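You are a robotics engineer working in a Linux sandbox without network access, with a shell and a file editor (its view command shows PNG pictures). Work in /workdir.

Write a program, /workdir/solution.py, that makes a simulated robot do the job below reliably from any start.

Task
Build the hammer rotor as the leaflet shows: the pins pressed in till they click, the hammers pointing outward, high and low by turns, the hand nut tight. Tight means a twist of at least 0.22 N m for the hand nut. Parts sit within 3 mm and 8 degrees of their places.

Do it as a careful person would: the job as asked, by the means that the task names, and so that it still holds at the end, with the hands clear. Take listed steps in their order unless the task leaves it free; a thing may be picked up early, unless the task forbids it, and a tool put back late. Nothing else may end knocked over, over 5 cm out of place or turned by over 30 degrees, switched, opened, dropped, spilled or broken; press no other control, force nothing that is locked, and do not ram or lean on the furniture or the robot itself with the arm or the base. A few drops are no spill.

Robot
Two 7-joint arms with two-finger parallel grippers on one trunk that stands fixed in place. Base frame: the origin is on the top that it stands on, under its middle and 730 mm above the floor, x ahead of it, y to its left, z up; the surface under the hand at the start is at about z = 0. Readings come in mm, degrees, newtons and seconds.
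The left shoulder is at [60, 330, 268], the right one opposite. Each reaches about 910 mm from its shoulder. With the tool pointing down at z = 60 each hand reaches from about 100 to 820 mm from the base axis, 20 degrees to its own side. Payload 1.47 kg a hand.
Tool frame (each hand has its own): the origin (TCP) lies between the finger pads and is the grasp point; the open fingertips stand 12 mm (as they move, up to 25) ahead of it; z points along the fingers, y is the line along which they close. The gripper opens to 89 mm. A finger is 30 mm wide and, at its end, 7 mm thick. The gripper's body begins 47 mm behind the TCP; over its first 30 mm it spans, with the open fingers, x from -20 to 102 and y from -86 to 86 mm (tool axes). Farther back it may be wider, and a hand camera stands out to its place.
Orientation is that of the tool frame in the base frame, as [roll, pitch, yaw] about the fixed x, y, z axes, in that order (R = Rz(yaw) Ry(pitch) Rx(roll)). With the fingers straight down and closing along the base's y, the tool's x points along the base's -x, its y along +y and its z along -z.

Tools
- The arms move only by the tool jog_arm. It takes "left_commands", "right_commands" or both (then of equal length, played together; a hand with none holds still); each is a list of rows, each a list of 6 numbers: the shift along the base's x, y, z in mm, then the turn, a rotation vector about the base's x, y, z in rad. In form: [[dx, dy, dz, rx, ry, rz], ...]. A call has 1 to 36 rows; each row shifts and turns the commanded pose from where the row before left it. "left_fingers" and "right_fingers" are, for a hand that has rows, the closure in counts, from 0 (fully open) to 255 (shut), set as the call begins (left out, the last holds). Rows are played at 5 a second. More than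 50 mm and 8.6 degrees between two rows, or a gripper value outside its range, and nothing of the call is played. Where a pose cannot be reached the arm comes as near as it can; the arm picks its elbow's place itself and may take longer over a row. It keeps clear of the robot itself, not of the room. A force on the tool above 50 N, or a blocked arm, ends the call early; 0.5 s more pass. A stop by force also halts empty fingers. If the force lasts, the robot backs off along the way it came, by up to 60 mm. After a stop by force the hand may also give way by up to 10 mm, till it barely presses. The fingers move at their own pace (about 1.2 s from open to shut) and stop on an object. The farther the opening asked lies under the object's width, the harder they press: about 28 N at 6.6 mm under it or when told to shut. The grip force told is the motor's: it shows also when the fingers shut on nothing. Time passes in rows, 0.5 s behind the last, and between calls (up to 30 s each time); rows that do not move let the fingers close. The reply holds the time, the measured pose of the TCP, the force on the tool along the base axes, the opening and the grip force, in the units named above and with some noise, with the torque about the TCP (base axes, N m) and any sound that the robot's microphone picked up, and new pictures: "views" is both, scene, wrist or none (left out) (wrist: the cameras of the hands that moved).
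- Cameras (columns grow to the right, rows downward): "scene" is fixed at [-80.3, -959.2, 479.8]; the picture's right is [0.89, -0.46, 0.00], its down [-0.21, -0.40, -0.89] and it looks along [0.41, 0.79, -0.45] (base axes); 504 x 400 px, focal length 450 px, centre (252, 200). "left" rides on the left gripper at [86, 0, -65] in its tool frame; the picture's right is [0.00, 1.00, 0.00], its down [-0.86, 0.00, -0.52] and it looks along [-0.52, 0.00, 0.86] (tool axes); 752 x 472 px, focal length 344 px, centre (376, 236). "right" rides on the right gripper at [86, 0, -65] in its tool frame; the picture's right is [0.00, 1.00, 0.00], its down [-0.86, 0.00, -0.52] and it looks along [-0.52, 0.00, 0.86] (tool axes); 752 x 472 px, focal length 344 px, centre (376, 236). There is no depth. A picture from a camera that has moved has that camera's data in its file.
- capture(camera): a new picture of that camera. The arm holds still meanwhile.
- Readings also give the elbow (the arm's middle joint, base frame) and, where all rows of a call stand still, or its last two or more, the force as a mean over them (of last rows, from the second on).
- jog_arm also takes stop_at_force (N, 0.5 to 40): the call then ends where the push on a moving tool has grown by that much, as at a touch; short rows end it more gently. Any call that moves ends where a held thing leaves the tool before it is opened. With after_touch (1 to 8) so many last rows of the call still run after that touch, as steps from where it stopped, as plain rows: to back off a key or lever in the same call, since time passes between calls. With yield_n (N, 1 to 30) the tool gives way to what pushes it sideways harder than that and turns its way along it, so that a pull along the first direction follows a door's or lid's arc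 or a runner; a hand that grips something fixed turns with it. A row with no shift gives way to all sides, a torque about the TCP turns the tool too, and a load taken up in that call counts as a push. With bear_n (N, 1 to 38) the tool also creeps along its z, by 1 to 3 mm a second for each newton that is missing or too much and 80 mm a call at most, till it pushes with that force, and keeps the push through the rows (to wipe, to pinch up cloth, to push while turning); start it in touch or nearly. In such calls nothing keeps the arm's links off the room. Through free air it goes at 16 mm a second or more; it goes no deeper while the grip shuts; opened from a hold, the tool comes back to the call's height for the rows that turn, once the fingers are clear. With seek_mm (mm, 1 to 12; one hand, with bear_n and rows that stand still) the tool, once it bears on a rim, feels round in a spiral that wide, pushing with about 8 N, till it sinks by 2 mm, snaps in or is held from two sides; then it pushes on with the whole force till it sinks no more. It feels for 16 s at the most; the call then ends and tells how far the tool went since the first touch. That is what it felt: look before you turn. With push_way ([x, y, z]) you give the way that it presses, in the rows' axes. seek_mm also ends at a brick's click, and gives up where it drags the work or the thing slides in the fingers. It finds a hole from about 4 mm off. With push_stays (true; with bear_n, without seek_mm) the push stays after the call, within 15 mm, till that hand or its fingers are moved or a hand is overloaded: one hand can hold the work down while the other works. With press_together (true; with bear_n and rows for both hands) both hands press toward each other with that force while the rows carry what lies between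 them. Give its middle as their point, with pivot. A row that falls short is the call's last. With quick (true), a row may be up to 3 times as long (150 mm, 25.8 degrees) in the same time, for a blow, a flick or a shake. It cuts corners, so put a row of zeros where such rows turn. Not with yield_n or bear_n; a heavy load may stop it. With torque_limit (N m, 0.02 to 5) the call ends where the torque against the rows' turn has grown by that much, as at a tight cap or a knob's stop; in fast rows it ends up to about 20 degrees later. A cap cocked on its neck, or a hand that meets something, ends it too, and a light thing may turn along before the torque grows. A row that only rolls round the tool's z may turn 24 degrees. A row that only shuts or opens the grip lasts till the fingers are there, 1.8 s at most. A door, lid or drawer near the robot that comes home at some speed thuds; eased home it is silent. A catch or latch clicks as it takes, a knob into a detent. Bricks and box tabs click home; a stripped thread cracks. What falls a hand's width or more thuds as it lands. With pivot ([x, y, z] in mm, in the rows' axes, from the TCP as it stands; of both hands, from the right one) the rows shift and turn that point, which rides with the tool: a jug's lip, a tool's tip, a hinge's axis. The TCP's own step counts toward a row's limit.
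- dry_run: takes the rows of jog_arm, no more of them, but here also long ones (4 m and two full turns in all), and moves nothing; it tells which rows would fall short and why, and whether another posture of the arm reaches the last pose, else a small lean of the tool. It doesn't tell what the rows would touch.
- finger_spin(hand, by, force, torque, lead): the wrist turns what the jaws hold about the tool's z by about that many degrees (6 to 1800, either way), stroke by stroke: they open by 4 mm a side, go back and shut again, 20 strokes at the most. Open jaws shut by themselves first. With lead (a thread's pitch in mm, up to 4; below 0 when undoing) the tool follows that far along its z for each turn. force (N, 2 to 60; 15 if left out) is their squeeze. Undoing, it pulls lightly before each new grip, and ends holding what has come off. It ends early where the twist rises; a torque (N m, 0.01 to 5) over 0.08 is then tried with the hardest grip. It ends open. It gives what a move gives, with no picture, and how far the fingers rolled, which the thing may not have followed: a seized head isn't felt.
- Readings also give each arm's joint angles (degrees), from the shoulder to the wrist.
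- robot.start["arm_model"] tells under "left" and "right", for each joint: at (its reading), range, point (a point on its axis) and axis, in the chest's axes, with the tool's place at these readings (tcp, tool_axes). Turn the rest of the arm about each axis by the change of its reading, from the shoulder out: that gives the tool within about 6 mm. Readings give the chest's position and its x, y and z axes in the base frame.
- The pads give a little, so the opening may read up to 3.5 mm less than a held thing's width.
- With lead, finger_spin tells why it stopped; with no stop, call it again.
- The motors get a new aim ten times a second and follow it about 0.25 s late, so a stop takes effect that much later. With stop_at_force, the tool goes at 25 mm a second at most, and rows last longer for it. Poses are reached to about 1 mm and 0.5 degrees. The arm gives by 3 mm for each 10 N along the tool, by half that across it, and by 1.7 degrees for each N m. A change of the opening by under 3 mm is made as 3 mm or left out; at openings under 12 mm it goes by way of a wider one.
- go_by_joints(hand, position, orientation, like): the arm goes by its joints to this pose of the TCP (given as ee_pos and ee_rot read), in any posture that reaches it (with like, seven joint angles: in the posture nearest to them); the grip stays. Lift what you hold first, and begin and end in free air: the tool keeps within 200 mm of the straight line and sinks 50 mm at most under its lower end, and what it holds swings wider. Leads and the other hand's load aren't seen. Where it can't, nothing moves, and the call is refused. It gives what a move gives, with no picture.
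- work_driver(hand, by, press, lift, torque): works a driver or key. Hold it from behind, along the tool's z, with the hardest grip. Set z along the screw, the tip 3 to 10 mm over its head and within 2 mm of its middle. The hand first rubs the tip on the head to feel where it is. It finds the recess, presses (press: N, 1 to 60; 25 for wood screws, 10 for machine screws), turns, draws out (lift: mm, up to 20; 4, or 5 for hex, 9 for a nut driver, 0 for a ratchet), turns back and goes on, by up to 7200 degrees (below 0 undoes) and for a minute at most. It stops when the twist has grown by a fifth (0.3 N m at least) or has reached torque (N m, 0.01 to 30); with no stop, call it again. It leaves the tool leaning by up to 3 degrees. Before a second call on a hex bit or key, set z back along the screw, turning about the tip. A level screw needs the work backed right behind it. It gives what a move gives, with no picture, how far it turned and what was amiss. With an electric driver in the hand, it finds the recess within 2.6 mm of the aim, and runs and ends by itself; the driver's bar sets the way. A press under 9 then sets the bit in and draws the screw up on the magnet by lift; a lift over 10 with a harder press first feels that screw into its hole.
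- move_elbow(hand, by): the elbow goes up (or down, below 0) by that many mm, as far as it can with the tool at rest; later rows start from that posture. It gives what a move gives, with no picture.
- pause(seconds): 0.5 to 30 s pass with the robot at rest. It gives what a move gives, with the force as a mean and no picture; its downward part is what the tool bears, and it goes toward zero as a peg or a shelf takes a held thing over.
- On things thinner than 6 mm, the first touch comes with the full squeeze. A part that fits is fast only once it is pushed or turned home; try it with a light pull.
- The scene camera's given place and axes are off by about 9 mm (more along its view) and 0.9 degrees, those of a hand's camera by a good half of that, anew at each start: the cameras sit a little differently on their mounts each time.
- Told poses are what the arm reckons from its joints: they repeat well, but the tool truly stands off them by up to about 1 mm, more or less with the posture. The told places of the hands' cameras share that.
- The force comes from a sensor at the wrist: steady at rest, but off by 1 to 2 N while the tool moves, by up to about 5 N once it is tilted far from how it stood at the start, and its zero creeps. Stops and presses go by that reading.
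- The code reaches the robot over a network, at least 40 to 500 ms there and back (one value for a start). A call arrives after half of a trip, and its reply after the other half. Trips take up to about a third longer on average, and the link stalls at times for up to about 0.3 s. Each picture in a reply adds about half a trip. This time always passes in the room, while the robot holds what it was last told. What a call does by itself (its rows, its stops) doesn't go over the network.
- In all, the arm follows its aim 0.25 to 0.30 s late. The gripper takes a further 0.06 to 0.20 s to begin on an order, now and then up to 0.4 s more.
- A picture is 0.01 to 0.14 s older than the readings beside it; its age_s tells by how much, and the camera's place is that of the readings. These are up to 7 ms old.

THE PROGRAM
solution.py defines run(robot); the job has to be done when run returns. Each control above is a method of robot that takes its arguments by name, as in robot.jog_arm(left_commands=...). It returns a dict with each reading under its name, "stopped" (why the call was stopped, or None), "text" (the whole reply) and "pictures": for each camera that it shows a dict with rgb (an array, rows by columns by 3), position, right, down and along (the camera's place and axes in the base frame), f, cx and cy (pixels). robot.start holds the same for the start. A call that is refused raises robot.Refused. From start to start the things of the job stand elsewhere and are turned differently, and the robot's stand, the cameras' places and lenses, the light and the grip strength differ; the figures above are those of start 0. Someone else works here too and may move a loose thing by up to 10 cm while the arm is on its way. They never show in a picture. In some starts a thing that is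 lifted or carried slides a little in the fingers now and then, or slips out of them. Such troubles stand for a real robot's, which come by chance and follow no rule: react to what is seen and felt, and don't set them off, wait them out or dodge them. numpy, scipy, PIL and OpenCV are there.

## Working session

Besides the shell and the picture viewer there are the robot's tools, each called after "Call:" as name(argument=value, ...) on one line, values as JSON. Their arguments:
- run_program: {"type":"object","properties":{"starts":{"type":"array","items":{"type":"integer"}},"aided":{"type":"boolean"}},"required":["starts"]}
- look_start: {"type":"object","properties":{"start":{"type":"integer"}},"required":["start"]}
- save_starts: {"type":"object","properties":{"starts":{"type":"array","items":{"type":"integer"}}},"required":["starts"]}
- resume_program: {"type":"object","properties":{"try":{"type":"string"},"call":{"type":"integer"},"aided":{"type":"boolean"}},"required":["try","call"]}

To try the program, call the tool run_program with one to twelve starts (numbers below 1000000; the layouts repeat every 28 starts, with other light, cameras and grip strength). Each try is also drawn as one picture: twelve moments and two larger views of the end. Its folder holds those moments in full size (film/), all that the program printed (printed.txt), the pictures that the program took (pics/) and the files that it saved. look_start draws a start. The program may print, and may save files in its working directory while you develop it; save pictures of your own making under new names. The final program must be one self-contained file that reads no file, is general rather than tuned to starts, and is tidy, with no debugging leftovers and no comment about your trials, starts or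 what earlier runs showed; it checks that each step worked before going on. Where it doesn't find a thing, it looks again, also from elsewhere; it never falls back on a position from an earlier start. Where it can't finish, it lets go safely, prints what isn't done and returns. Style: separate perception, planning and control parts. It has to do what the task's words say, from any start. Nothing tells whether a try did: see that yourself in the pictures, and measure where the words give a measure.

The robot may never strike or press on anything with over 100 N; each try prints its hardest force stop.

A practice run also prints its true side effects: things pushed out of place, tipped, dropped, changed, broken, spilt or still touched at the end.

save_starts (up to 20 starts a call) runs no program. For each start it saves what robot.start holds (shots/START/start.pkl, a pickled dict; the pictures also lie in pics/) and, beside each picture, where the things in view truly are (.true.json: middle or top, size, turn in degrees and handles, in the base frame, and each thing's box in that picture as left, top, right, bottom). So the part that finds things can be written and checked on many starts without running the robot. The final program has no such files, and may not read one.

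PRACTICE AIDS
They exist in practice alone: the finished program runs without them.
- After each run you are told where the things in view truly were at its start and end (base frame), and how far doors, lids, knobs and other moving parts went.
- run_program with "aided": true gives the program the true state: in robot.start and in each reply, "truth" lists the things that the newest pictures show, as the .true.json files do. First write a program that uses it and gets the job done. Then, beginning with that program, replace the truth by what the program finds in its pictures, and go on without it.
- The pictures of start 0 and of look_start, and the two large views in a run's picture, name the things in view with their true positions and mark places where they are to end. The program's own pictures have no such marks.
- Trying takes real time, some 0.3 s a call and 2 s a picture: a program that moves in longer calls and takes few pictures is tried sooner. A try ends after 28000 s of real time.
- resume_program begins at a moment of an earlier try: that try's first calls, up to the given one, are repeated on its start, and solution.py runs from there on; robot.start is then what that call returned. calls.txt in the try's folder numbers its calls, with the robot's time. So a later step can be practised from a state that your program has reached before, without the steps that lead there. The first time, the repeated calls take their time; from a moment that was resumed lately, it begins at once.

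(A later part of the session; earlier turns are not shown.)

Call:
run_program(starts=[196,197,160,217,218,219,220,222,223,199,200,201], aided=true)

```text
start 196: the program ran to its end; ended at 2122 s after 1160 calls; force stops 0; side effects: none; picture: runs/025_start196/film.png
truly, at the start (base frame, mm): rotor hub middle [386.0, -169.0, 53.0], turned -69.0 degrees; short spacer middle [290.0, 71.0, 13.0], turned -104.0 degrees; mill hammer middle [291.0, -388.0, 19.0], turned -3.0 degrees; long spacer middle [491.0, 158.0, 23.0], turned -106.0 degrees; long spacer middle [326.0, 252.0, 23.0], turned -116.0 degrees; mill hammer middle [289.0, -444.0, 19.0], turned -6.0 degrees; short spacer middle [110.0, 45.0, 5.0], turned 103.0 degrees; short spacer middle [248.0, 52.0, 13.0], turned -14.0 degrees; mill hammer middle [286.0, -500.0, 19.0], turned -5.0 degrees; long spacer middle [512.0, 58.0, 23.0], turned 108.0 degrees; long spacer middle [410.0, 260.0, 23.0], turned -112.0 degrees; mill hammer middle [283.0, -556.0, 19.0], turned -1.0 degrees; short spacer middle [227.0, 206.0, 13.0], turned 123.0 degrees; rotor disc middle [441.0, -402.0, 20.0], turned -110.0 degrees; rotor washer middle [393.0, -548.0, 17.0], turned -93.0 degrees; hammer pin middle [456.0, 238.0, 43.0], turned -92.0 degrees
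truly, at the end (base frame, mm): rotor hub middle [419.0, -240.0, 53.0], turned -68.0 degrees; short spacer middle [403.0, -202.0, 23.0], turned -72.0 degrees; mill hammer middle [443.0, -295.0, 30.0], turned -62.0 degrees; long spacer middle [380.0, -256.0, 33.0], turned 134.0 degrees; long spacer middle [326.0, 252.0, 23.0], turned -116.0 degrees; mill hammer middle [402.0, -327.0, 4.0], turned -33.0 degrees; short spacer middle [110.0, 45.0, 5.0], turned 103.0 degrees; short spacer middle [435.0, -279.0, 23.0], turned -119.0 degrees; mill hammer middle [475.0, -219.0, 50.0], turned 17.0 degrees; long spacer middle [458.0, -225.0, 33.0], turned 77.0 degrees; long spacer middle [481.0, -50.0, 15.0], turned 138.0 degrees; mill hammer middle [364.0, -266.0, 50.0], turned 32.0 degrees; short spacer middle [227.0, 206.0, 13.0], turned 123.0 degrees; rotor disc middle [441.0, -402.0, 20.0], turned -110.0 degrees; rotor washer middle [393.0, -548.0, 17.0], turned -93.0 degrees; hammer pin middle [435.0, -280.0, 41.0], turned 167.0 degrees
hammer 4: injected
hammer 4: the hand cannot bring it to its seat
upper spacer 2: it does not go onto its seat
upper spacer 2: it does not go onto its seat
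upper spacer 2: it does not go onto its seat
upper spacer 2: it does not go onto its seat
upper spacer 2: it does not go onto its seat
upper spacer 2: it does not go onto its seat
upper spacer 2: it does not go onto its seat
upper spacer 2: it does not go onto its seat
Gave up at: upper spacer 2 ['upper spacer 2 is not on the rotor', 'upper spacer 4 is not on the rotor', 'upper spacer 1 is not on the rotor', 'upper spacer 3 is not on the rotor', 'rotor disc is not on the rotor', 'washer is not on the rotor', 'hand nut is not on the rotor', 'the hand nut is not tight']

start 197: the program ran to its end; ended at 1853 s after 919 calls; force stops 0; side effects: none; picture: runs/025_start197/film.png
truly, at the start (base frame, mm): rotor hub middle [364.0, -111.0, 53.0], turned 111.0 degrees; short spacer middle [288.0, 176.0, 13.0], turned -45.0 degrees; mill hammer middle [239.0, -272.0, 19.0], turned 3.0 degrees; long spacer middle [394.0, 297.0, 23.0], turned 137.0 degrees; long spacer middle [416.0, 141.0, 23.0], turned 174.0 degrees; mill hammer middle [242.0, -328.0, 19.0], turned 0.0 degrees; short spacer middle [292.0, 376.0, 10.0], turned -146.0 degrees; mill hammer middle [244.0, -384.0, 19.0], turned 1.0 degrees; long spacer middle [488.0, 190.0, 23.0], turned -143.0 degrees; long spacer middle [508.0, 245.0, 23.0], turned 145.0 degrees; mill hammer middle [247.0, -440.0, 19.0], turned 4.0 degrees; rotor disc middle [366.0, -269.0, 20.0], turned 111.0 degrees; rotor washer middle [356.0, -421.0, 17.0], turned -87.0 degrees; hammer pin middle [450.0, 334.0, 43.0], turned -90.0 degrees; hammer pin middle [450.0, 278.0, 43.0], turned -90.0 degrees; hammer pin middle [450.0, 222.0, 43.0], turned -90.0 degrees
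truly, at the end (base frame, mm): rotor hub middle [364.0, -111.0, 53.0], turned 111.0 degrees; mill hammer middle [344.0, -55.0, 32.0], turned 109.0 degrees; long spacer middle [349.0, -72.0, 51.0], turned -141.0 degrees; long spacer middle [403.0, -96.0, 33.0], turned 163.0 degrees; mill hammer middle [386.0, -166.0, 32.0], turned -67.0 degrees; mill hammer middle [308.0, -133.0, 52.0], turned -159.0 degrees; long spacer middle [379.0, -150.0, 51.0], turned 98.0 degrees; long spacer middle [325.0, -126.0, 33.0], turned 8.0 degrees; mill hammer middle [421.0, -90.0, 52.0], turned 21.0 degrees; rotor disc middle [365.0, -111.0, 79.0], turned 110.0 degrees; rotor washer middle [364.0, -111.0, 93.0], turned -69.0 degrees; hammer pin middle [379.0, -150.0, 41.0], turned -169.0 degrees; hammer pin middle [325.0, -126.0, 41.0], turned 137.0 degrees; hammer pin middle [349.0, -72.0, 41.0], turned -11.0 degrees; hammer pin middle [403.0, -96.0, 41.0], turned -73.0 degrees; hand nut middle [364.0, -111.0, 103.0], turned 57.0 degrees
lower spacer 4: the right arm did not arrive: stopped in row 12 (right hand): the held thing left the tool; the commanded pose is now the measured one
lower spacer 3: injected
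hammer 1: injected
upper spacer 1: the short spacer did not come up in the fingers
washer: injected
washer: injected
The hand nut withstood 0.36 N m.
built

start 160: the program ran to its end; ended at 2042 s after 983 calls; force stops 0; side effects: none; picture: runs/025_start160/film.png
truly, at the start (base frame, mm): rotor hub middle [360.0, -93.0, 53.0], turned -102.0 degrees; short spacer middle [228.0, 313.0, 13.0], turned 105.0 degrees; mill hammer middle [233.0, -301.0, 19.0], turned 5.0 degrees; long spacer middle [545.0, 92.0, 10.0], turned -96.0 degrees; long spacer middle [381.0, 163.0, 23.0], turned 83.0 degrees; mill hammer middle [238.0, -356.0, 19.0], turned 2.0 degrees; short spacer middle [96.0, 180.0, 5.0], turned -155.0 degrees; short spacer middle [224.0, 235.0, 13.0], turned 124.0 degrees; mill hammer middle [243.0, -412.0, 19.0], turned 4.0 degrees; long spacer middle [507.0, 247.0, 23.0], turned -179.0 degrees; long spacer middle [382.0, 259.0, 23.0], turned -79.0 degrees; mill hammer middle [248.0, -468.0, 19.0], turned 7.0 degrees; short spacer middle [173.0, 75.0, 5.0], turned -128.0 degrees; rotor disc middle [414.0, -276.0, 20.0], turned -64.0 degrees; rotor washer middle [357.0, -444.0, 17.0], turned -85.0 degrees; hammer pin middle [450.0, 284.0, 43.0], turned -90.0 degrees
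truly, at the end (base frame, mm): rotor hub middle [414.0, -113.0, 53.0], turned -103.0 degrees; mill hammer middle [356.0, -98.0, 32.0], turned 164.0 degrees; long spacer middle [456.0, -123.0, 51.0], turned 111.0 degrees; long spacer middle [425.0, -72.0, 33.0], turned 75.0 degrees; mill hammer middle [472.0, -128.0, 32.0], turned -16.0 degrees; short spacer middle [405.0, -154.0, 61.0], turned 144.0 degrees; short spacer middle [455.0, -123.0, 23.0], turned 54.0 degrees; mill hammer middle [430.0, -55.0, 52.0], turned 73.0 degrees; long spacer middle [405.0, -154.0, 33.0], turned 112.0 degrees; long spacer middle [374.0, -103.0, 52.0], turned 113.0 degrees; mill hammer middle [401.0, -172.0, 52.0], turned 77.0 degrees; short spacer middle [374.0, -103.0, 23.0], turned -57.0 degrees; rotor disc middle [415.0, -113.0, 79.0], turned -104.0 degrees; rotor washer middle [415.0, -113.0, 93.0], turned -63.0 degrees; hand nut middle [414.0, -113.0, 103.0], turned 16.0 degrees; hammer board middle [330.0, -376.0, 8.0], turned -85.0 degrees
pin 1: injected
washer: injected
hand nut: injected
hand nut: the fingers met something on their way in
hand nut: injected
The hand nut withstood 0.34 N m.
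built

start 217: the program ran to its end; ended at 2192 s after 1012 calls; force stops 1, the hardest at 50 N; side effects: none; picture: runs/025_start217/film.png
truly, at the start (base frame, mm): rotor hub middle [438.0, 174.0, 53.0], turned 99.0 degrees; short spacer middle [234.0, 446.0, 13.0], turned -106.0 degrees; mill hammer middle [279.0, -85.0, 19.0], turned 4.0 degrees; long spacer middle [396.0, 334.0, 23.0], turned -60.0 degrees; long spacer middle [329.0, 343.0, 23.0], turned -61.0 degrees; mill hammer middle [283.0, -141.0, 19.0], turned 1.0 degrees; short spacer middle [219.0, 380.0, 13.0], turned -11.0 degrees; short spacer middle [233.0, 341.0, 13.0], turned 126.0 degrees; mill hammer middle [287.0, -197.0, 19.0], turned 2.0 degrees; long spacer middle [495.0, 377.0, 23.0], turned 124.0 degrees; long spacer middle [315.0, 561.0, 23.0], turned -8.0 degrees; mill hammer middle [291.0, -253.0, 19.0], turned 6.0 degrees; short spacer middle [272.0, 520.0, 13.0], turned 54.0 degrees; rotor disc middle [454.0, -27.0, 19.0], turned -132.0 degrees; rotor washer middle [400.0, -231.0, 17.0], turned -86.0 degrees; hammer pin middle [450.0, 534.0, 43.0], turned -90.0 degrees
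truly, at the end (base frame, mm): rotor hub middle [437.0, 174.0, 53.0], turned 98.0 degrees; mill hammer middle [429.0, 233.0, 32.0], turned -83.0 degrees; long spacer middle [479.0, 180.0, 33.0], turned -58.0 degrees; long spacer middle [396.0, 168.0, 33.0], turned 147.0 degrees; mill hammer middle [447.0, 115.0, 32.0], turned -81.0 degrees; mill hammer middle [498.0, 182.0, 52.0], turned 8.0 degrees; long spacer middle [432.0, 216.0, 51.0], turned -163.0 degrees; long spacer middle [444.0, 132.0, 51.0], turned -106.0 degrees; mill hammer middle [378.0, 165.0, 52.0], turned 10.0 degrees; rotor disc middle [438.0, 174.0, 79.0], turned -82.0 degrees; rotor washer middle [438.0, 174.0, 93.0], turned -75.0 degrees; hammer pin middle [396.0, 168.0, 41.0], turned 98.0 degrees; hammer pin middle [431.0, 216.0, 41.0], turned -19.0 degrees; hammer pin middle [479.0, 180.0, 41.0], turned -117.0 degrees; hand nut middle [437.0, 174.0, 103.0], turned 72.0 degrees; sample jar middle [82.0, -810.0, 165.0], turned 179.0 degrees
washer: injected
washer: the fingers closed to 0 mm instead of 34 mm
washer: the washer did not come up in the fingers
washer: the washer did not come up in the fingers
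hand nut: injected
hand nut: injected
hand nut: injected
The hand nut withstood 0.40 N m.
built

start 218: the program ran to its end; ended at 1176 s after 631 calls; force stops 0; side effects: none; picture: runs/025_start218/film.png
truly, at the start (base frame, mm): rotor hub middle [452.0, -28.0, 53.0], turned -120.0 degrees; short spacer middle [245.0, 343.0, 13.0], turned 117.0 degrees; mill hammer middle [232.0, -293.0, 19.0], turned 3.0 degrees; long spacer middle [308.0, 398.0, 10.0], turned 6.0 degrees; long spacer middle [414.0, 152.0, 23.0], turned -72.0 degrees; mill hammer middle [235.0, -349.0, 19.0], turned 0.0 degrees; short spacer middle [203.0, 153.0, 10.0], turned 81.0 degrees; short spacer middle [277.0, 284.0, 13.0], turned -130.0 degrees; mill hammer middle [238.0, -405.0, 19.0], turned 1.0 degrees; long spacer middle [408.0, 346.0, 23.0], turned -145.0 degrees; long spacer middle [365.0, 265.0, 23.0], turned 131.0 degrees; mill hammer middle [240.0, -461.0, 19.0], turned 5.0 degrees; short spacer middle [190.0, 219.0, 5.0], turned 25.0 degrees; rotor disc middle [381.0, -238.0, 19.0], turned 58.0 degrees; rotor washer middle [350.0, -441.0, 17.0], turned -87.0 degrees; hammer pin middle [450.0, 334.0, 43.0], turned -90.0 degrees
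truly, at the end (base frame, mm): rotor hub middle [452.0, -28.0, 53.0], turned -120.0 degrees; short spacer middle [245.0, 343.0, 13.0], turned 117.0 degrees; mill hammer middle [232.0, -293.0, 19.0], turned 3.0 degrees; long spacer middle [308.0, 398.0, 10.0], turned 6.0 degrees; long spacer middle [414.0, 152.0, 23.0], turned -72.0 degrees; mill hammer middle [235.0, -349.0, 19.0], turned 0.0 degrees; short spacer middle [203.0, 153.0, 10.0], turned 81.0 degrees; short spacer middle [277.0, 284.0, 13.0], turned -130.0 degrees; mill hammer middle [238.0, -405.0, 19.0], turned 1.0 degrees; long spacer middle [408.0, 346.0, 23.0], turned -145.0 degrees; long spacer middle [365.0, 265.0, 23.0], turned 131.0 degrees; mill hammer middle [240.0, -461.0, 19.0], turned 5.0 degrees; short spacer middle [190.0, 219.0, 5.0], turned 25.0 degrees; rotor disc middle [381.0, -238.0, 19.0], turned 58.0 degrees; rotor washer middle [350.0, -441.0, 17.0], turned -87.0 degrees; hammer pin middle [557.0, -59.0, 5.0], turned -176.0 degrees
pin 4: injected
pin 4: it is not to be seen on its seat
pin 4: no pin can be reached
pin 4: no pin can be reached
pin 4: no pin can be reached
pin 4: no pin can be reached
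pin 4: no pin can be reached
pin 4: no pin can be reached
Gave up at: pin 4 ['pin 4 is not on the rotor', 'lower spacer 2 is not on the rotor', 'lower spacer 4 is not on the rotor', 'lower spacer 1 is not on the rotor', 'lower spacer 3 is not on the rotor', 'hammer 2 is not on the rotor', 'hammer 4 is not on the rotor', 'hammer 1 is not on the rotor', 'hammer 3 is not on the rotor', 'upper spacer 2 is not on the rotor', 'upper spacer 4 is not on the rotor', 'upper spacer 1 is not on the rotor', 'upper spacer 3 is not on the rotor', 'rotor disc is not on the rotor', 'washer is not on the rotor', 'hand nut is not on the rotor', 'the hand nut is not tight']

start 219: the program ran to its end; ended at 1568 s after 785 calls; force stops 0; side effects: none; picture: runs/025_start219/film.png
truly, at the start (base frame, mm): rotor hub middle [392.0, -87.0, 53.0], turned -131.0 degrees; short spacer middle [236.0, 273.0, 13.0], turned 95.0 degrees; mill hammer middle [233.0, -418.0, 19.0], turned 16.0 degrees; long spacer middle [316.0, 222.0, 23.0], turned 135.0 degrees; long spacer middle [320.0, 178.0, 23.0], turned -175.0 degrees; mill hammer middle [248.0, -471.0, 19.0], turned 13.0 degrees; short spacer middle [267.0, 34.0, 10.0], turned -10.0 degrees; short spacer middle [253.0, 208.0, 13.0], turned -7.0 degrees; mill hammer middle [264.0, -525.0, 19.0], turned 15.0 degrees; long spacer middle [395.0, 224.0, 23.0], turned 78.0 degrees; long spacer middle [468.0, 108.0, 23.0], turned -14.0 degrees; mill hammer middle [280.0, -579.0, 19.0], turned 18.0 degrees; short spacer middle [219.0, 110.0, 13.0], turned -121.0 degrees; rotor disc middle [397.0, -324.0, 19.0], turned -47.0 degrees; rotor washer middle [382.0, -534.0, 17.0], turned -74.0 degrees; hammer pin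 middle [454.0, 227.0, 43.0], turned -98.0 degrees
truly, at the end (base frame, mm): rotor hub middle [392.0, -86.0, 53.0], turned -138.0 degrees; mill hammer middle [351.0, -42.0, 32.0], turned 133.0 degrees; long spacer middle [364.0, -54.0, 51.0], turned -36.0 degrees; long spacer middle [362.0, -114.0, 33.0], turned 119.0 degrees; mill hammer middle [348.0, -126.0, 52.0], turned 42.0 degrees; short spacer middle [361.0, -114.0, 61.0], turned -153.0 degrees; short spacer middle [420.0, -116.0, 23.0], turned -39.0 degrees; mill hammer middle [432.0, -130.0, 32.0], turned -50.0 degrees; long spacer middle [420.0, -117.0, 51.0], turned -128.0 degrees; long spacer middle [423.0, -57.0, 33.0], turned 23.0 degrees; mill hammer middle [437.0, -45.0, 52.0], turned 41.0 degrees; rotor disc middle [392.0, -85.0, 79.0], turned -48.0 degrees; rotor washer middle [392.0, -85.0, 93.0], turned -38.0 degrees; hammer pin middle [420.0, -117.0, 41.0], turned -132.0 degrees; hammer pin middle [361.0, -114.0, 41.0], turned 160.0 degrees; hammer pin middle [364.0, -54.0, 41.0], turned 95.0 degrees
lower spacer 2: injected
hammer 2: injected
hammer 4: injected
upper spacer 2: injected
The hand nut withstood 0.37 N m.
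built

start 220: the program ran to its end; ended at 3055 s after 1395 calls; force stops 0; side effects: none; picture: runs/025_start220/film.png
truly, at the start (base frame, mm): rotor hub middle [355.0, -109.0, 53.0], turned -63.0 degrees; mill hammer middle [255.0, -376.0, 19.0], turned 0.0 degrees; long spacer middle [434.0, -1.0, 10.0], turned -177.0 degrees; long spacer middle [542.0, 264.0, 10.0], turned -82.0 degrees; mill hammer middle [256.0, -432.0, 19.0], turned -3.0 degrees; short spacer middle [284.0, 172.0, 13.0], turned -7.0 degrees; mill hammer middle [256.0, -488.0, 19.0], turned -1.0 degrees; long spacer middle [322.0, 192.0, 23.0], turned 80.0 degrees; long spacer middle [532.0, 43.0, 10.0], turned 84.0 degrees; mill hammer middle [256.0, -544.0, 19.0], turned 2.0 degrees; short spacer middle [278.0, 87.0, 13.0], turned -173.0 degrees; rotor disc middle [400.0, -414.0, 20.0], turned -90.0 degrees; rotor washer middle [366.0, -529.0, 17.0], turned -90.0 degrees; hammer pin middle [450.0, 234.0, 43.0], turned -90.0 degrees; hammer pin middle [450.0, 178.0, 43.0], turned -90.0 degrees; hammer pin middle [450.0, 122.0, 43.0], turned -90.0 degrees
truly, at the end (base frame, mm): rotor hub middle [355.0, -109.0, 53.0], turned -63.0 degrees; short spacer middle [318.0, -127.0, 62.0], turned -86.0 degrees; mill hammer middle [329.0, -55.0, 31.0], turned 115.0 degrees; long spacer middle [318.0, -128.0, 33.0], turned 145.0 degrees; long spacer middle [376.0, -144.0, 53.0], turned 23.0 degrees; mill hammer middle [391.0, -155.0, 31.0], turned 149.0 degrees; short spacer middle [393.0, -90.0, 62.0], turned 46.0 degrees; mill hammer middle [409.0, -82.0, 51.0], turned 27.0 degrees; long spacer middle [393.0, -90.0, 33.0], turned 86.0 degrees; long spacer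 middle [337.0, -71.0, 54.0], turned 62.0 degrees; mill hammer middle [302.0, -135.0, 51.0], turned 25.0 degrees; rotor disc middle [372.0, -173.0, 55.0], turned -44.0 degrees; rotor washer middle [366.0, -529.0, 17.0], turned -90.0 degrees; hammer pin middle [376.0, -145.0, 41.0], turned -132.0 degrees; hammer pin middle [318.0, -128.0, 41.0], turned 151.0 degrees; hammer pin middle [336.0, -71.0, 41.0], turned 3.0 degrees
lower spacer 3: injected
upper spacer 1: injected
upper spacer 1: injected
rotor disc: injected
rotor disc: no rotor disc is to be seen
rotor disc: no rotor disc is to be seen
rotor disc: no rotor disc is to be seen
rotor disc: no rotor disc is to be seen
rotor disc: no rotor disc is to be seen
rotor disc: no rotor disc is to be seen
rotor disc: no rotor disc is to be seen
Gave up at: rotor disc ['rotor disc is not on the rotor', 'washer is not on the rotor', 'hand nut is not on the rotor', 'the hand nut is not tight']

start 222: the program ran to its end; ended at 1878 s after 965 calls; force stops 0; side effects: none; picture: runs/025_start222/film.png
truly, at the start (base frame, mm): rotor hub middle [399.0, -85.0, 53.0], turned -169.0 degrees; short spacer middle [122.0, 92.0, 5.0], turned 62.0 degrees; mill hammer middle [283.0, -373.0, 19.0], turned -1.0 degrees; long spacer middle [361.0, 277.0, 10.0], turned 173.0 degrees; long spacer middle [323.0, 228.0, 23.0], turned 26.0 degrees; mill hammer middle [282.0, -429.0, 19.0], turned -4.0 degrees; short spacer middle [226.0, 228.0, 13.0], turned -11.0 degrees; short spacer middle [181.0, 63.0, 5.0], turned 60.0 degrees; mill hammer middle [281.0, -485.0, 19.0], turned -3.0 degrees; long spacer middle [430.0, 96.0, 23.0], turned -46.0 degrees; long spacer middle [513.0, 250.0, 23.0], turned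 -10.0 degrees; mill hammer middle [279.0, -541.0, 19.0], turned 1.0 degrees; short spacer middle [281.0, 120.0, 13.0], turned 174.0 degrees; rotor disc middle [455.0, -388.0, 20.0], turned 147.0 degrees; rotor washer middle [390.0, -529.0, 17.0], turned -91.0 degrees; hammer pin middle [456.0, 220.0, 43.0], turned -87.0 degrees
truly, at the end (base frame, mm): rotor hub middle [400.0, -85.0, 53.0], turned -176.0 degrees; mill hammer middle [395.0, -25.0, 32.0], turned -84.0 degrees; long spacer middle [403.0, -127.0, 51.0], turned 86.0 degrees; long spacer middle [358.0, -88.0, 33.0], turned -115.0 degrees; mill hammer middle [405.0, -144.0, 32.0], turned -84.0 degrees; mill hammer middle [460.0, -80.0, 52.0], turned 4.0 degrees; long spacer middle [442.0, -82.0, 33.0], turned -61.0 degrees; long spacer middle [397.0, -43.0, 51.0], turned 71.0 degrees; mill hammer middle [340.0, -89.0, 52.0], turned 5.0 degrees; rotor disc middle [400.0, -85.0, 79.0], turned -176.0 degrees; rotor washer middle [400.0, -85.0, 93.0], turned -43.0 degrees; hammer pin middle [403.0, -127.0, 41.0], turned -150.0 degrees; hammer pin middle [358.0, -88.0, 41.0], turned 144.0 degrees; hammer pin middle [397.0, -43.0, 41.0], turned -9.0 degrees; hammer pin middle [442.0, -82.0, 41.0], turned -111.0 degrees; hand nut middle [400.0, -85.0, 103.0], turned -35.0 degrees
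lower spacer 2: the left arm did not arrive: stopped in row 7 (left hand): the held thing left the tool; the commanded pose is now the measured one
lower spacer 4: injected
hammer 3: injected
upper spacer 3: the right arm did not arrive: stopped in row 9 (right hand): the held thing left the tool; the commanded pose is now the measured one
washer: injected
hand nut: injected
hand nut: the hand nut did not come up in the fingers
The hand nut withstood 0.45 N m.
built

start 223: the program ran to its end; ended at 2152 s after 1063 calls; force stops 0; side effects: none; picture: runs/025_start223/film.png
truly, at the start (base frame, mm): rotor hub middle [385.0, -143.0, 53.0], turned -49.0 degrees; mill hammer middle [286.0, -321.0, 19.0], turned 0.0 degrees; long spacer middle [352.0, 315.0, 23.0], turned -49.0 degrees; long spacer middle [340.0, 260.0, 23.0], turned 103.0 degrees; mill hammer middle [285.0, -377.0, 19.0], turned -3.0 degrees; short spacer middle [190.0, 108.0, 5.0], turned -129.0 degrees; short spacer middle [205.0, 266.0, 5.0], turned -106.0 degrees; mill hammer middle [285.0, -433.0, 19.0], turned -2.0 degrees; long spacer middle [421.0, 177.0, 23.0], turned 103.0 degrees; long spacer middle [385.0, 272.0, 23.0], turned -50.0 degrees; mill hammer middle [284.0, -489.0, 19.0], turned 2.0 degrees; short spacer middle [206.0, 322.0, 5.0], turned -147.0 degrees; rotor disc middle [430.0, -361.0, 20.0], turned -90.0 degrees; rotor washer middle [394.0, -475.0, 17.0], turned -90.0 degrees; hammer pin middle [462.0, 288.0, 43.0], turned -90.0 degrees; hammer pin middle [462.0, 232.0, 43.0], turned -90.0 degrees
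truly, at the end (base frame, mm): rotor hub middle [386.0, -143.0, 53.0], turned -55.0 degrees; short spacer middle [409.0, -177.0, 23.0], turned -109.0 degrees; mill hammer middle [352.0, -93.0, 32.0], turned -57.0 degrees; long spacer middle [410.0, -177.0, 51.0], turned -101.0 degrees; long spacer middle [352.0, -166.0, 33.0], turned -5.0 degrees; mill hammer middle [421.0, -191.0, 32.0], turned -53.0 degrees; mill hammer middle [435.0, -108.0, 52.0], turned 34.0 degrees; mill hammer middle [337.0, -177.0, 52.0], turned 35.0 degrees; short spacer middle [351.0, -166.0, 61.0], turned 111.0 degrees; rotor disc middle [386.0, -142.0, 79.0], turned -145.0 degrees; rotor washer middle [386.0, -142.0, 93.0], turned -128.0 degrees; hand nut middle [386.0, -143.0, 103.0], turned -120.0 degrees; hammer board middle [375.0, -405.0, 8.0], turned -90.0 degrees
pin 1: injected
pin 2: the left arm did not arrive: stopped in row 17 (left hand): the held thing left the tool; the commanded pose is now the measured one
pin 3: the right arm did not arrive: stopped in row 6 (right hand): the held thing left the tool; the commanded pose is now the measured one
pin 4: injected
upper spacer 1: the right arm did not arrive: stopped in row 11 (right hand): the held thing left the tool; the commanded pose is now the measured one
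washer: the right arm did not arrive: stopped in row 4 (right hand): the held thing left the tool; the commanded pose is now the measured one
hand nut: injected
hand nut: the hand nut is not where it was
The hand nut withstood 0.34 N m.
built

start 199: the program ran to its end; ended at 1796 s after 935 calls; force stops 0; side effects: none; picture: runs/025_start199/film.png
truly, at the start (base frame, mm): rotor hub middle [359.0, -87.0, 53.0], turned 42.0 degrees; short spacer middle [284.0, 201.0, 13.0], turned 23.0 degrees; mill hammer middle [223.0, -273.0, 19.0], turned 4.0 degrees; long spacer middle [532.0, 168.0, 10.0], turned -96.0 degrees; long spacer middle [416.0, 168.0, 23.0], turned -41.0 degrees; mill hammer middle [227.0, -329.0, 19.0], turned 1.0 degrees; short spacer middle [237.0, 194.0, 13.0], turned -171.0 degrees; short spacer middle [209.0, 324.0, 10.0], turned 59.0 degrees; mill hammer middle [231.0, -385.0, 19.0], turned 3.0 degrees; long spacer middle [514.0, 343.0, 23.0], turned -16.0 degrees; long spacer middle [533.0, 273.0, 10.0], turned -98.0 degrees; mill hammer middle [235.0, -441.0, 19.0], turned 6.0 degrees; short spacer middle [250.0, 136.0, 13.0], turned -123.0 degrees; rotor disc middle [345.0, -314.0, 20.0], turned -169.0 degrees; rotor washer middle [344.0, -418.0, 17.0], turned -86.0 degrees; hammer pin middle [450.0, 334.0, 43.0], turned -90.0 degrees
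truly, at the end (base frame, mm): rotor hub middle [359.0, -87.0, 53.0], turned 43.0 degrees; short spacer middle [387.0, -118.0, 23.0], turned -7.0 degrees; mill hammer middle [318.0, -43.0, 31.0], turned 133.0 degrees; long spacer middle [330.0, -56.0, 54.0], turned 28.0 degrees; long spacer middle [389.0, -59.0, 33.0], turned -9.0 degrees; mill hammer middle [398.0, -131.0, 31.0], turned -49.0 degrees; short spacer middle [247.0, 197.0, 13.0], turned -175.0 degrees; short spacer middle [214.0, 324.0, 5.0], turned 54.0 degrees; mill hammer middle [403.0, -47.0, 51.0], turned 41.0 degrees; long spacer middle [328.0, -115.0, 33.0], turned -130.0 degrees; long spacer middle [420.0, -59.0, 18.0], turned 112.0 degrees; mill hammer middle [314.0, -127.0, 51.0], turned 43.0 degrees; rotor disc middle [345.0, -314.0, 20.0], turned -169.0 degrees; rotor washer middle [344.0, -418.0, 17.0], turned -86.0 degrees; hammer pin middle [387.0, -118.0, 41.0], turned -154.0 degrees; hammer pin middle [327.0, -115.0, 41.0], turned 160.0 degrees
lower spacer 1: the fingers closed to 0 mm instead of 20 mm
hammer 3: the right arm did not arrive: stopped in row 4 (right hand): the held thing left the tool; the commanded pose is now the measured one
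upper spacer 4: injected
upper spacer 4: no long spacer can be reached
upper spacer 4: no long spacer can be reached
upper spacer 4: no long spacer can be reached
upper spacer 4: the long spacer is not where it was
upper spacer 4: no long spacer can be reached
upper spacer 4: the left arm did not arrive: stopped in row 5 (left hand): the held thing left the tool; the commanded pose is now the measured one
upper spacer 4: no long spacer can be reached
Gave up at: upper spacer 4 ['upper spacer 4 is not on the rotor', 'upper spacer 1 is not on the rotor', 'upper spacer 3 is not on the rotor', 'rotor disc is not on the rotor', 'washer is not on the rotor', 'hand nut is not on the rotor', 'the hand nut is not tight']

start 200: the program ran to its end; ended at 2838 s after 1296 calls; force stops 0; side effects: none; picture: runs/025_start200/film.png
truly, at the start (base frame, mm): rotor hub middle [437.0, -86.0, 53.0], turned -84.0 degrees; short spacer middle [275.0, 87.0, 13.0], turned 156.0 degrees; mill hammer middle [257.0, -341.0, 19.0], turned 12.0 degrees; long spacer middle [328.0, 290.0, 23.0], turned 33.0 degrees; long spacer middle [489.0, 190.0, 23.0], turned 171.0 degrees; mill hammer middle [268.0, -396.0, 19.0], turned 9.0 degrees; short spacer middle [233.0, 200.0, 13.0], turned 45.0 degrees; mill hammer middle [279.0, -450.0, 19.0], turned 10.0 degrees; long spacer middle [402.0, 310.0, 23.0], turned -83.0 degrees; long spacer middle [546.0, 115.0, 10.0], turned 82.0 degrees; mill hammer middle [291.0, -505.0, 19.0], turned 14.0 degrees; short spacer middle [252.0, 142.0, 13.0], turned -169.0 degrees; rotor disc middle [390.0, -278.0, 20.0], turned -99.0 degrees; rotor washer middle [395.0, -469.0, 17.0], turned -78.0 degrees; hammer pin middle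 [450.0, 284.0, 43.0], turned -90.0 degrees; hammer pin middle [450.0, 228.0, 43.0], turned -90.0 degrees
truly, at the end (base frame, mm): rotor hub middle [436.0, -87.0, 53.0], turned -84.0 degrees; mill hammer middle [429.0, -27.0, 31.0], turned 99.0 degrees; long spacer middle [395.0, -90.0, 33.0], turned -125.0 degrees; long spacer middle [478.0, -82.0, 33.0], turned 163.0 degrees; short spacer middle [479.0, -81.0, 62.0], turned -25.0 degrees; short spacer middle [395.0, -89.0, 62.0], turned 49.0 degrees; mill hammer middle [377.0, -92.0, 51.0], turned 8.0 degrees; long spacer middle [432.0, -45.0, 54.0], turned -13.0 degrees; mill hammer middle [497.0, -79.0, 51.0], turned -173.0 degrees; rotor disc middle [428.0, -150.0, 55.0], turned -55.0 degrees; rotor washer middle [395.0, -469.0, 17.0], turned -78.0 degrees; hammer pin middle [395.0, -90.0, 41.0], turned 126.0 degrees; hammer pin middle [432.0, -45.0, 41.0], turned -5.0 degrees; hammer pin middle [479.0, -82.0, 41.0], turned -115.0 degrees; hand nut middle [508.0, -508.0, 12.0], turned 99.0 degrees; hammer board middle [362.0, -405.0, 8.0], turned -78.0 degrees
hammer 1: injected
upper spacer 1: injected
rotor disc: injected
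rotor disc: no rotor disc is to be seen
rotor disc: no rotor disc is to be seen
rotor disc: no rotor disc is to be seen
rotor disc: no rotor disc is to be seen
rotor disc: no rotor disc is to be seen
rotor disc: no rotor disc is to be seen
rotor disc: no rotor disc is to be seen
Gave up at: rotor disc ['rotor disc is not on the rotor', 'washer is not on the rotor', 'hand nut is not on the rotor', 'the hand nut is not tight']

start 201: the program ran to its end; ended at 1999 s after 920 calls; force stops 0; side effects: none; picture: runs/025_start201/film.png
truly, at the start (base frame, mm): rotor hub middle [336.0, -295.0, 53.0], turned -178.0 degrees; short spacer middle [269.0, 179.0, 9.0], turned 23.0 degrees; mill hammer middle [225.0, -495.0, 19.0], turned 10.0 degrees; long spacer middle [504.0, -11.0, 23.0], turned -73.0 degrees; long spacer middle [416.0, 154.0, 23.0], turned -137.0 degrees; mill hammer middle [235.0, -550.0, 19.0], turned 7.0 degrees; short spacer middle [210.0, 87.0, 10.0], turned 113.0 degrees; short spacer middle [178.0, -64.0, 5.0], turned -57.0 degrees; mill hammer middle [244.0, -606.0, 19.0], turned 8.0 degrees; long spacer middle [504.0, 73.0, 23.0], turned -134.0 degrees; long spacer middle [339.0, -95.0, 10.0], turned -5.0 degrees; mill hammer middle [254.0, -661.0, 19.0], turned 12.0 degrees; short spacer middle [225.0, 154.0, 13.0], turned 64.0 degrees; rotor disc middle [344.0, -452.0, 20.0], turned -109.0 degrees; rotor washer middle [360.0, -628.0, 17.0], turned -80.0 degrees; hammer pin middle [450.0, 134.0, 43.0], turned -90.0 degrees
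truly, at the end (base frame, mm): rotor hub middle [337.0, -294.0, 53.0], turned 180.0 degrees; mill hammer middle [337.0, -235.0, 32.0], turned -89.0 degrees; long spacer middle [379.0, -295.0, 33.0], turned -107.0 degrees; long spacer middle [337.0, -252.0, 51.0], turned -59.0 degrees; mill hammer middle [337.0, -354.0, 32.0], turned -91.0 degrees; mill hammer middle [398.0, -295.0, 52.0], turned 1.0 degrees; long spacer middle [296.0, -294.0, 33.0], turned -156.0 degrees; long spacer middle [337.0, -337.0, 51.0], turned 165.0 degrees; mill hammer middle [277.0, -294.0, 52.0], turned 0.0 degrees; rotor disc middle [338.0, -294.0, 79.0], turned -90.0 degrees; rotor washer middle [337.0, -294.0, 93.0], turned -32.0 degrees; hammer pin middle [337.0, -336.0, 41.0], turned -85.0 degrees; hammer pin middle [295.0, -294.0, 41.0], turned 0.0 degrees; hammer pin middle [337.0, -252.0, 41.0], turned -66.0 degrees; hammer pin middle [379.0, -295.0, 41.0], turned -134.0 degrees; hand nut middle [337.0, -294.0, 103.0], turned -72.0 degrees
pin 4: injected
pin 4: the hand cannot bring it to its seat
upper spacer 3: the right arm did not arrive: stopped in row 8 (right hand): the held thing left the tool; the commanded pose is now the measured one
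rotor disc: the right arm did not arrive: stopped in row 1 (right hand): the held thing left the tool; the commanded pose is now the measured one
washer: injected
hand nut: injected
The hand nut withstood 0.38 N m.
built
```

```bash
cd /workdir; cp -r src src_bak5; ./lg 025_start196 | grep -n -E "^( +#|##|==)" | sed -n '/dropped hammer 4/,$p' | head -60 | cut -c1-420
```

```text
329:## dropped hammer 4 7 11 [ 399. -327.  148.] rotor [ 420. -240.    0.]
330:## hammer 4: injected
331:== mark 304 recover wall893
338:  # track rotor [0.1 0.1 0. ] [0.  0.  0.2] q0.62 n2217 TRUE-est [-0.7  0.   0. ] y-68.0 T0
339:  # seated hammer -90 [-18.7 -17.   -0.9] [ -4.4  -2.9 -93.9] q0.16 n345
375:  # track rotor [-0.  0.  0.] [ 0.  0. -0.] q0.63 n2217 TRUE-est [-0.7  0.   0. ] y-68.0 T0
376:  # find_rotor [-0.  0.  0.] [ 0.  0. -0.] q0.63 n2217
377:  # parts hamme 287,-500,19 q0.73; hamme 284,-556,19 q0.72; hamme 397,-185,27 q0.50; hand  495,-531,16 q0.84; long  411,259,23 q0.77; long  328,252,23 q0.74; rotor 442,-402,20 q0.75; short 228,206,13 q0.75; short 111,45,5 q0.64; washe 394,-548,17 q0.84;
378:  # fixtures [(board [370.0 156.0 0.0] -2) (sockets [370.0 156.0 0.0] -2) (board [378.0 -477.0 0.0] -3) (rails [378.0 -477.0 0.0] -3) (pedestal [378.0 -477.0 0.0] -3) (leaflet [575.0 -125.0 0.0] 5)]
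381:  # plan hammer 4 right [ 397. -185.   27.] T0 direct lean0 [-9.    0.   22.59] cost12.5
383:  # track hammer [-0.1  1.3  0. ] [-0.  -0.   2.7] q0.77 n59 TRUE-est [ 0.4 -0.3  4. ] y-68.0 T9
387:== mark 373 holding hammer 4 wall1115
388:## hammer 4: the hand cannot bring it to its seat
389:== mark 373 recover wall1115
395:== mark 379 set down wall1139
437:  # track rotor [ 0.2 -0.1  0. ] [0.  0.  0.3] q0.56 n2385 TRUE-est [-0.9  0.1  0. ] y-68.0 T0
438:  # find_rotor [ 0.2 -0.1  0. ] [0.  0.  0.3] q0.56 n2385
439:  # parts hamme 482,-51,4 q0.83; hamme 287,-500,19 q0.74; hamme 284,-556,19 q0.72; hand  495,-531,16 q0.85; long  411,259,23 q0.74; long  328,252,23 q0.73; rotor 442,-402,20 q0.74; short 228,206,13 q0.75; short 111,45,5 q0.67; washe 394,-548,17 q0.84;
440:  # fixtures [(board [370.0 156.0 0.0] -2) (sockets [370.0 156.0 0.0] -2) (board [378.0 -477.0 0.0] -3) (rails [378.0 -477.0 0.0] -3) (pedestal [378.0 -477.0 0.0] -3) (leaflet [576.0 -135.0 0.0] 5)]
443:  # plan hammer 4 right [482. -51.   4.] T0 direct lean0 [-9.    0.   22.59] cost7.2
445:  # track hammer [-0.5 -0.1  0. ] [ 0. -0.  0.] q0.88 n112 TRUE-est [-0.2 -0.2 -0. ] y-59.0 T0
449:== mark 448 holding hammer 4 wall1259
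452:  # load [0. 0. 0.] [0. 0. 0.] q0.71 n112 TRUE-est [-0.1 -0.5  0. ] y-68.0 T0
453:  # track rotor [-0.8 -0.1  0. ] [0.  0.  0.2] q0.57 n586 TRUE-est [-0.   0.2  0. ] y-68.0 T0
456:  # lowered True [0.  0.1 0.1] entry 48.0
460:  # track rotor [-0.1 -0.   0. ] [0. 0. 0.] q0.60 n527 TRUE-est [0.  0.2 0. ] y-68.0 T0
461:  # seated hammer -90 [-0.1 -0.  -1.8] [-0.2  9.2  0.9] q0.80 n101
462:== mark 456 done hammer 4 wall1293
464:  # plan hammer 1 right [ 287. -500.   19.] T0 direct lean0 [ 9.    0.   22.59] cost8.1
466:  # track hammer [-0.2  0.5  0. ] [0.  0.  0.1] q0.71 n112 TRUE-est [-0.4 -0.3  0. ] y-5.0 T0
470:== mark 462 holding hammer 1 wall1311
473:  # load [0. 0. 0.] [0. 0. 0.] q0.60 n112 TRUE-est [ 0.2 -0.6 -0.2] y23.0 T0
474:  # track rotor [0.6 0.4 0. ] [ 0.   0.  -0.2] q0.52 n460 TRUE-est [-0.6 -0.2  0. ] y-68.0 T0
477:  # lowered True [ 0.7 -0.9  0. ] entry 28.0
481:  # track rotor [-0.4 -0.1  0. ] [0.  0.  0.1] q0.53 n560 TRUE-est [-0.1 -0.1  0. ] y-68.0 T0
482:  # seated hammer 0 [-0.2 -0.9 -1.2] [ 0.5  6.9 -0.5] q0.80 n102
483:== mark 470 done hammer 1 wall1344
485:  # plan hammer 3 right [ 284. -556.   19.] T0 direct lean0 [-9.    0.   22.59] cost7.2
487:  # track hammer [0.1 0.3 0. ] [-0.  0.  0.] q0.70 n112 TRUE-est [-0.7 -0.2  0. ] y-1.0 T0
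491:== mark 476 holding hammer 3 wall1360
494:  # load [0. 0. 0.] [0. 0. 0.] q0.62 n112 TRUE-est [-0.5 -0.4  0.3] y22.0 T0
495:  # track rotor [0.1 0.  0. ] [0.  0.  0.1] q0.57 n719 TRUE-est [-0.2 -0.1  0. ] y-68.0 T0
498:  # lowered True [ 0.4  0.5 -0.1] entry 28.0
502:  # track rotor [0.1 0.1 0. ] [0.  0.  0.1] q0.55 n660 TRUE-est [-0.3 -0.2  0. ] y-68.0 T0
503:  # seated hammer 180 [ 0.3 -0.3 -2.6] [1.3 9.5 0.6] q0.79 n104
504:== mark 484 done hammer 3 wall1391
506:  # plan upper spacer 2 right [411. 259.  23.] T0 direct lean0 [ 0.    0.   23.18] cost0.0
508:  # track long spacer [-0.9  1.1  0. ] [ 0. -0.  0.] q0.84 n82 TRUE-est [ 0.1 -0.4  0. ] y-112.0 T0
512:== mark 490 holding upper spacer 2 wall1406
515:  # load [0. 0. 0.] [0. 0. 0.] q0.66 n82 TRUE-est [ 0.1 -0.9 -0.1] y-22.0 T0
516:  # track rotor [ 0.1 -0.7  0. ] [0.  0.  0.1] q0.58 n715 TRUE-est [-0.4  0.5  0. ] y-68.0 T0
519:  # lowered False [ 0.4  0.6 -8.3] entry 40.0
523:  # load [0. 0. 0.] [0. 0. 0.] q0.74 n82 TRUE-est [-0.2 -0.5  0.7] y-12.0 T0
524:  # track rotor [-0.  0.  0.] [ 0.  0. -0.] q0.59 n718 TRUE-est [-0.4  0.5  0. ] y-68.0 T0
527:  # lowered False [ 0.7  0.3 -8.2] entry 40.0
531:  # load [0. 0. 0.] [0. 0. 0.] q0.72 n82 TRUE-est [ 0.2 -0.3 -0. ] y-12.0 T0
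532:  # track rotor [-0.  -0.2  0. ] [0.  0.  0.1] q0.59 n719 TRUE-est [-0.4  0.7  0. ] y-68.0 T0
535:  # lowered False [ 0.3  0.5 -8.4] entry 40.0
537:## upper spacer 2: it does not go onto its seat
538:== mark 508 recover wall1491
```

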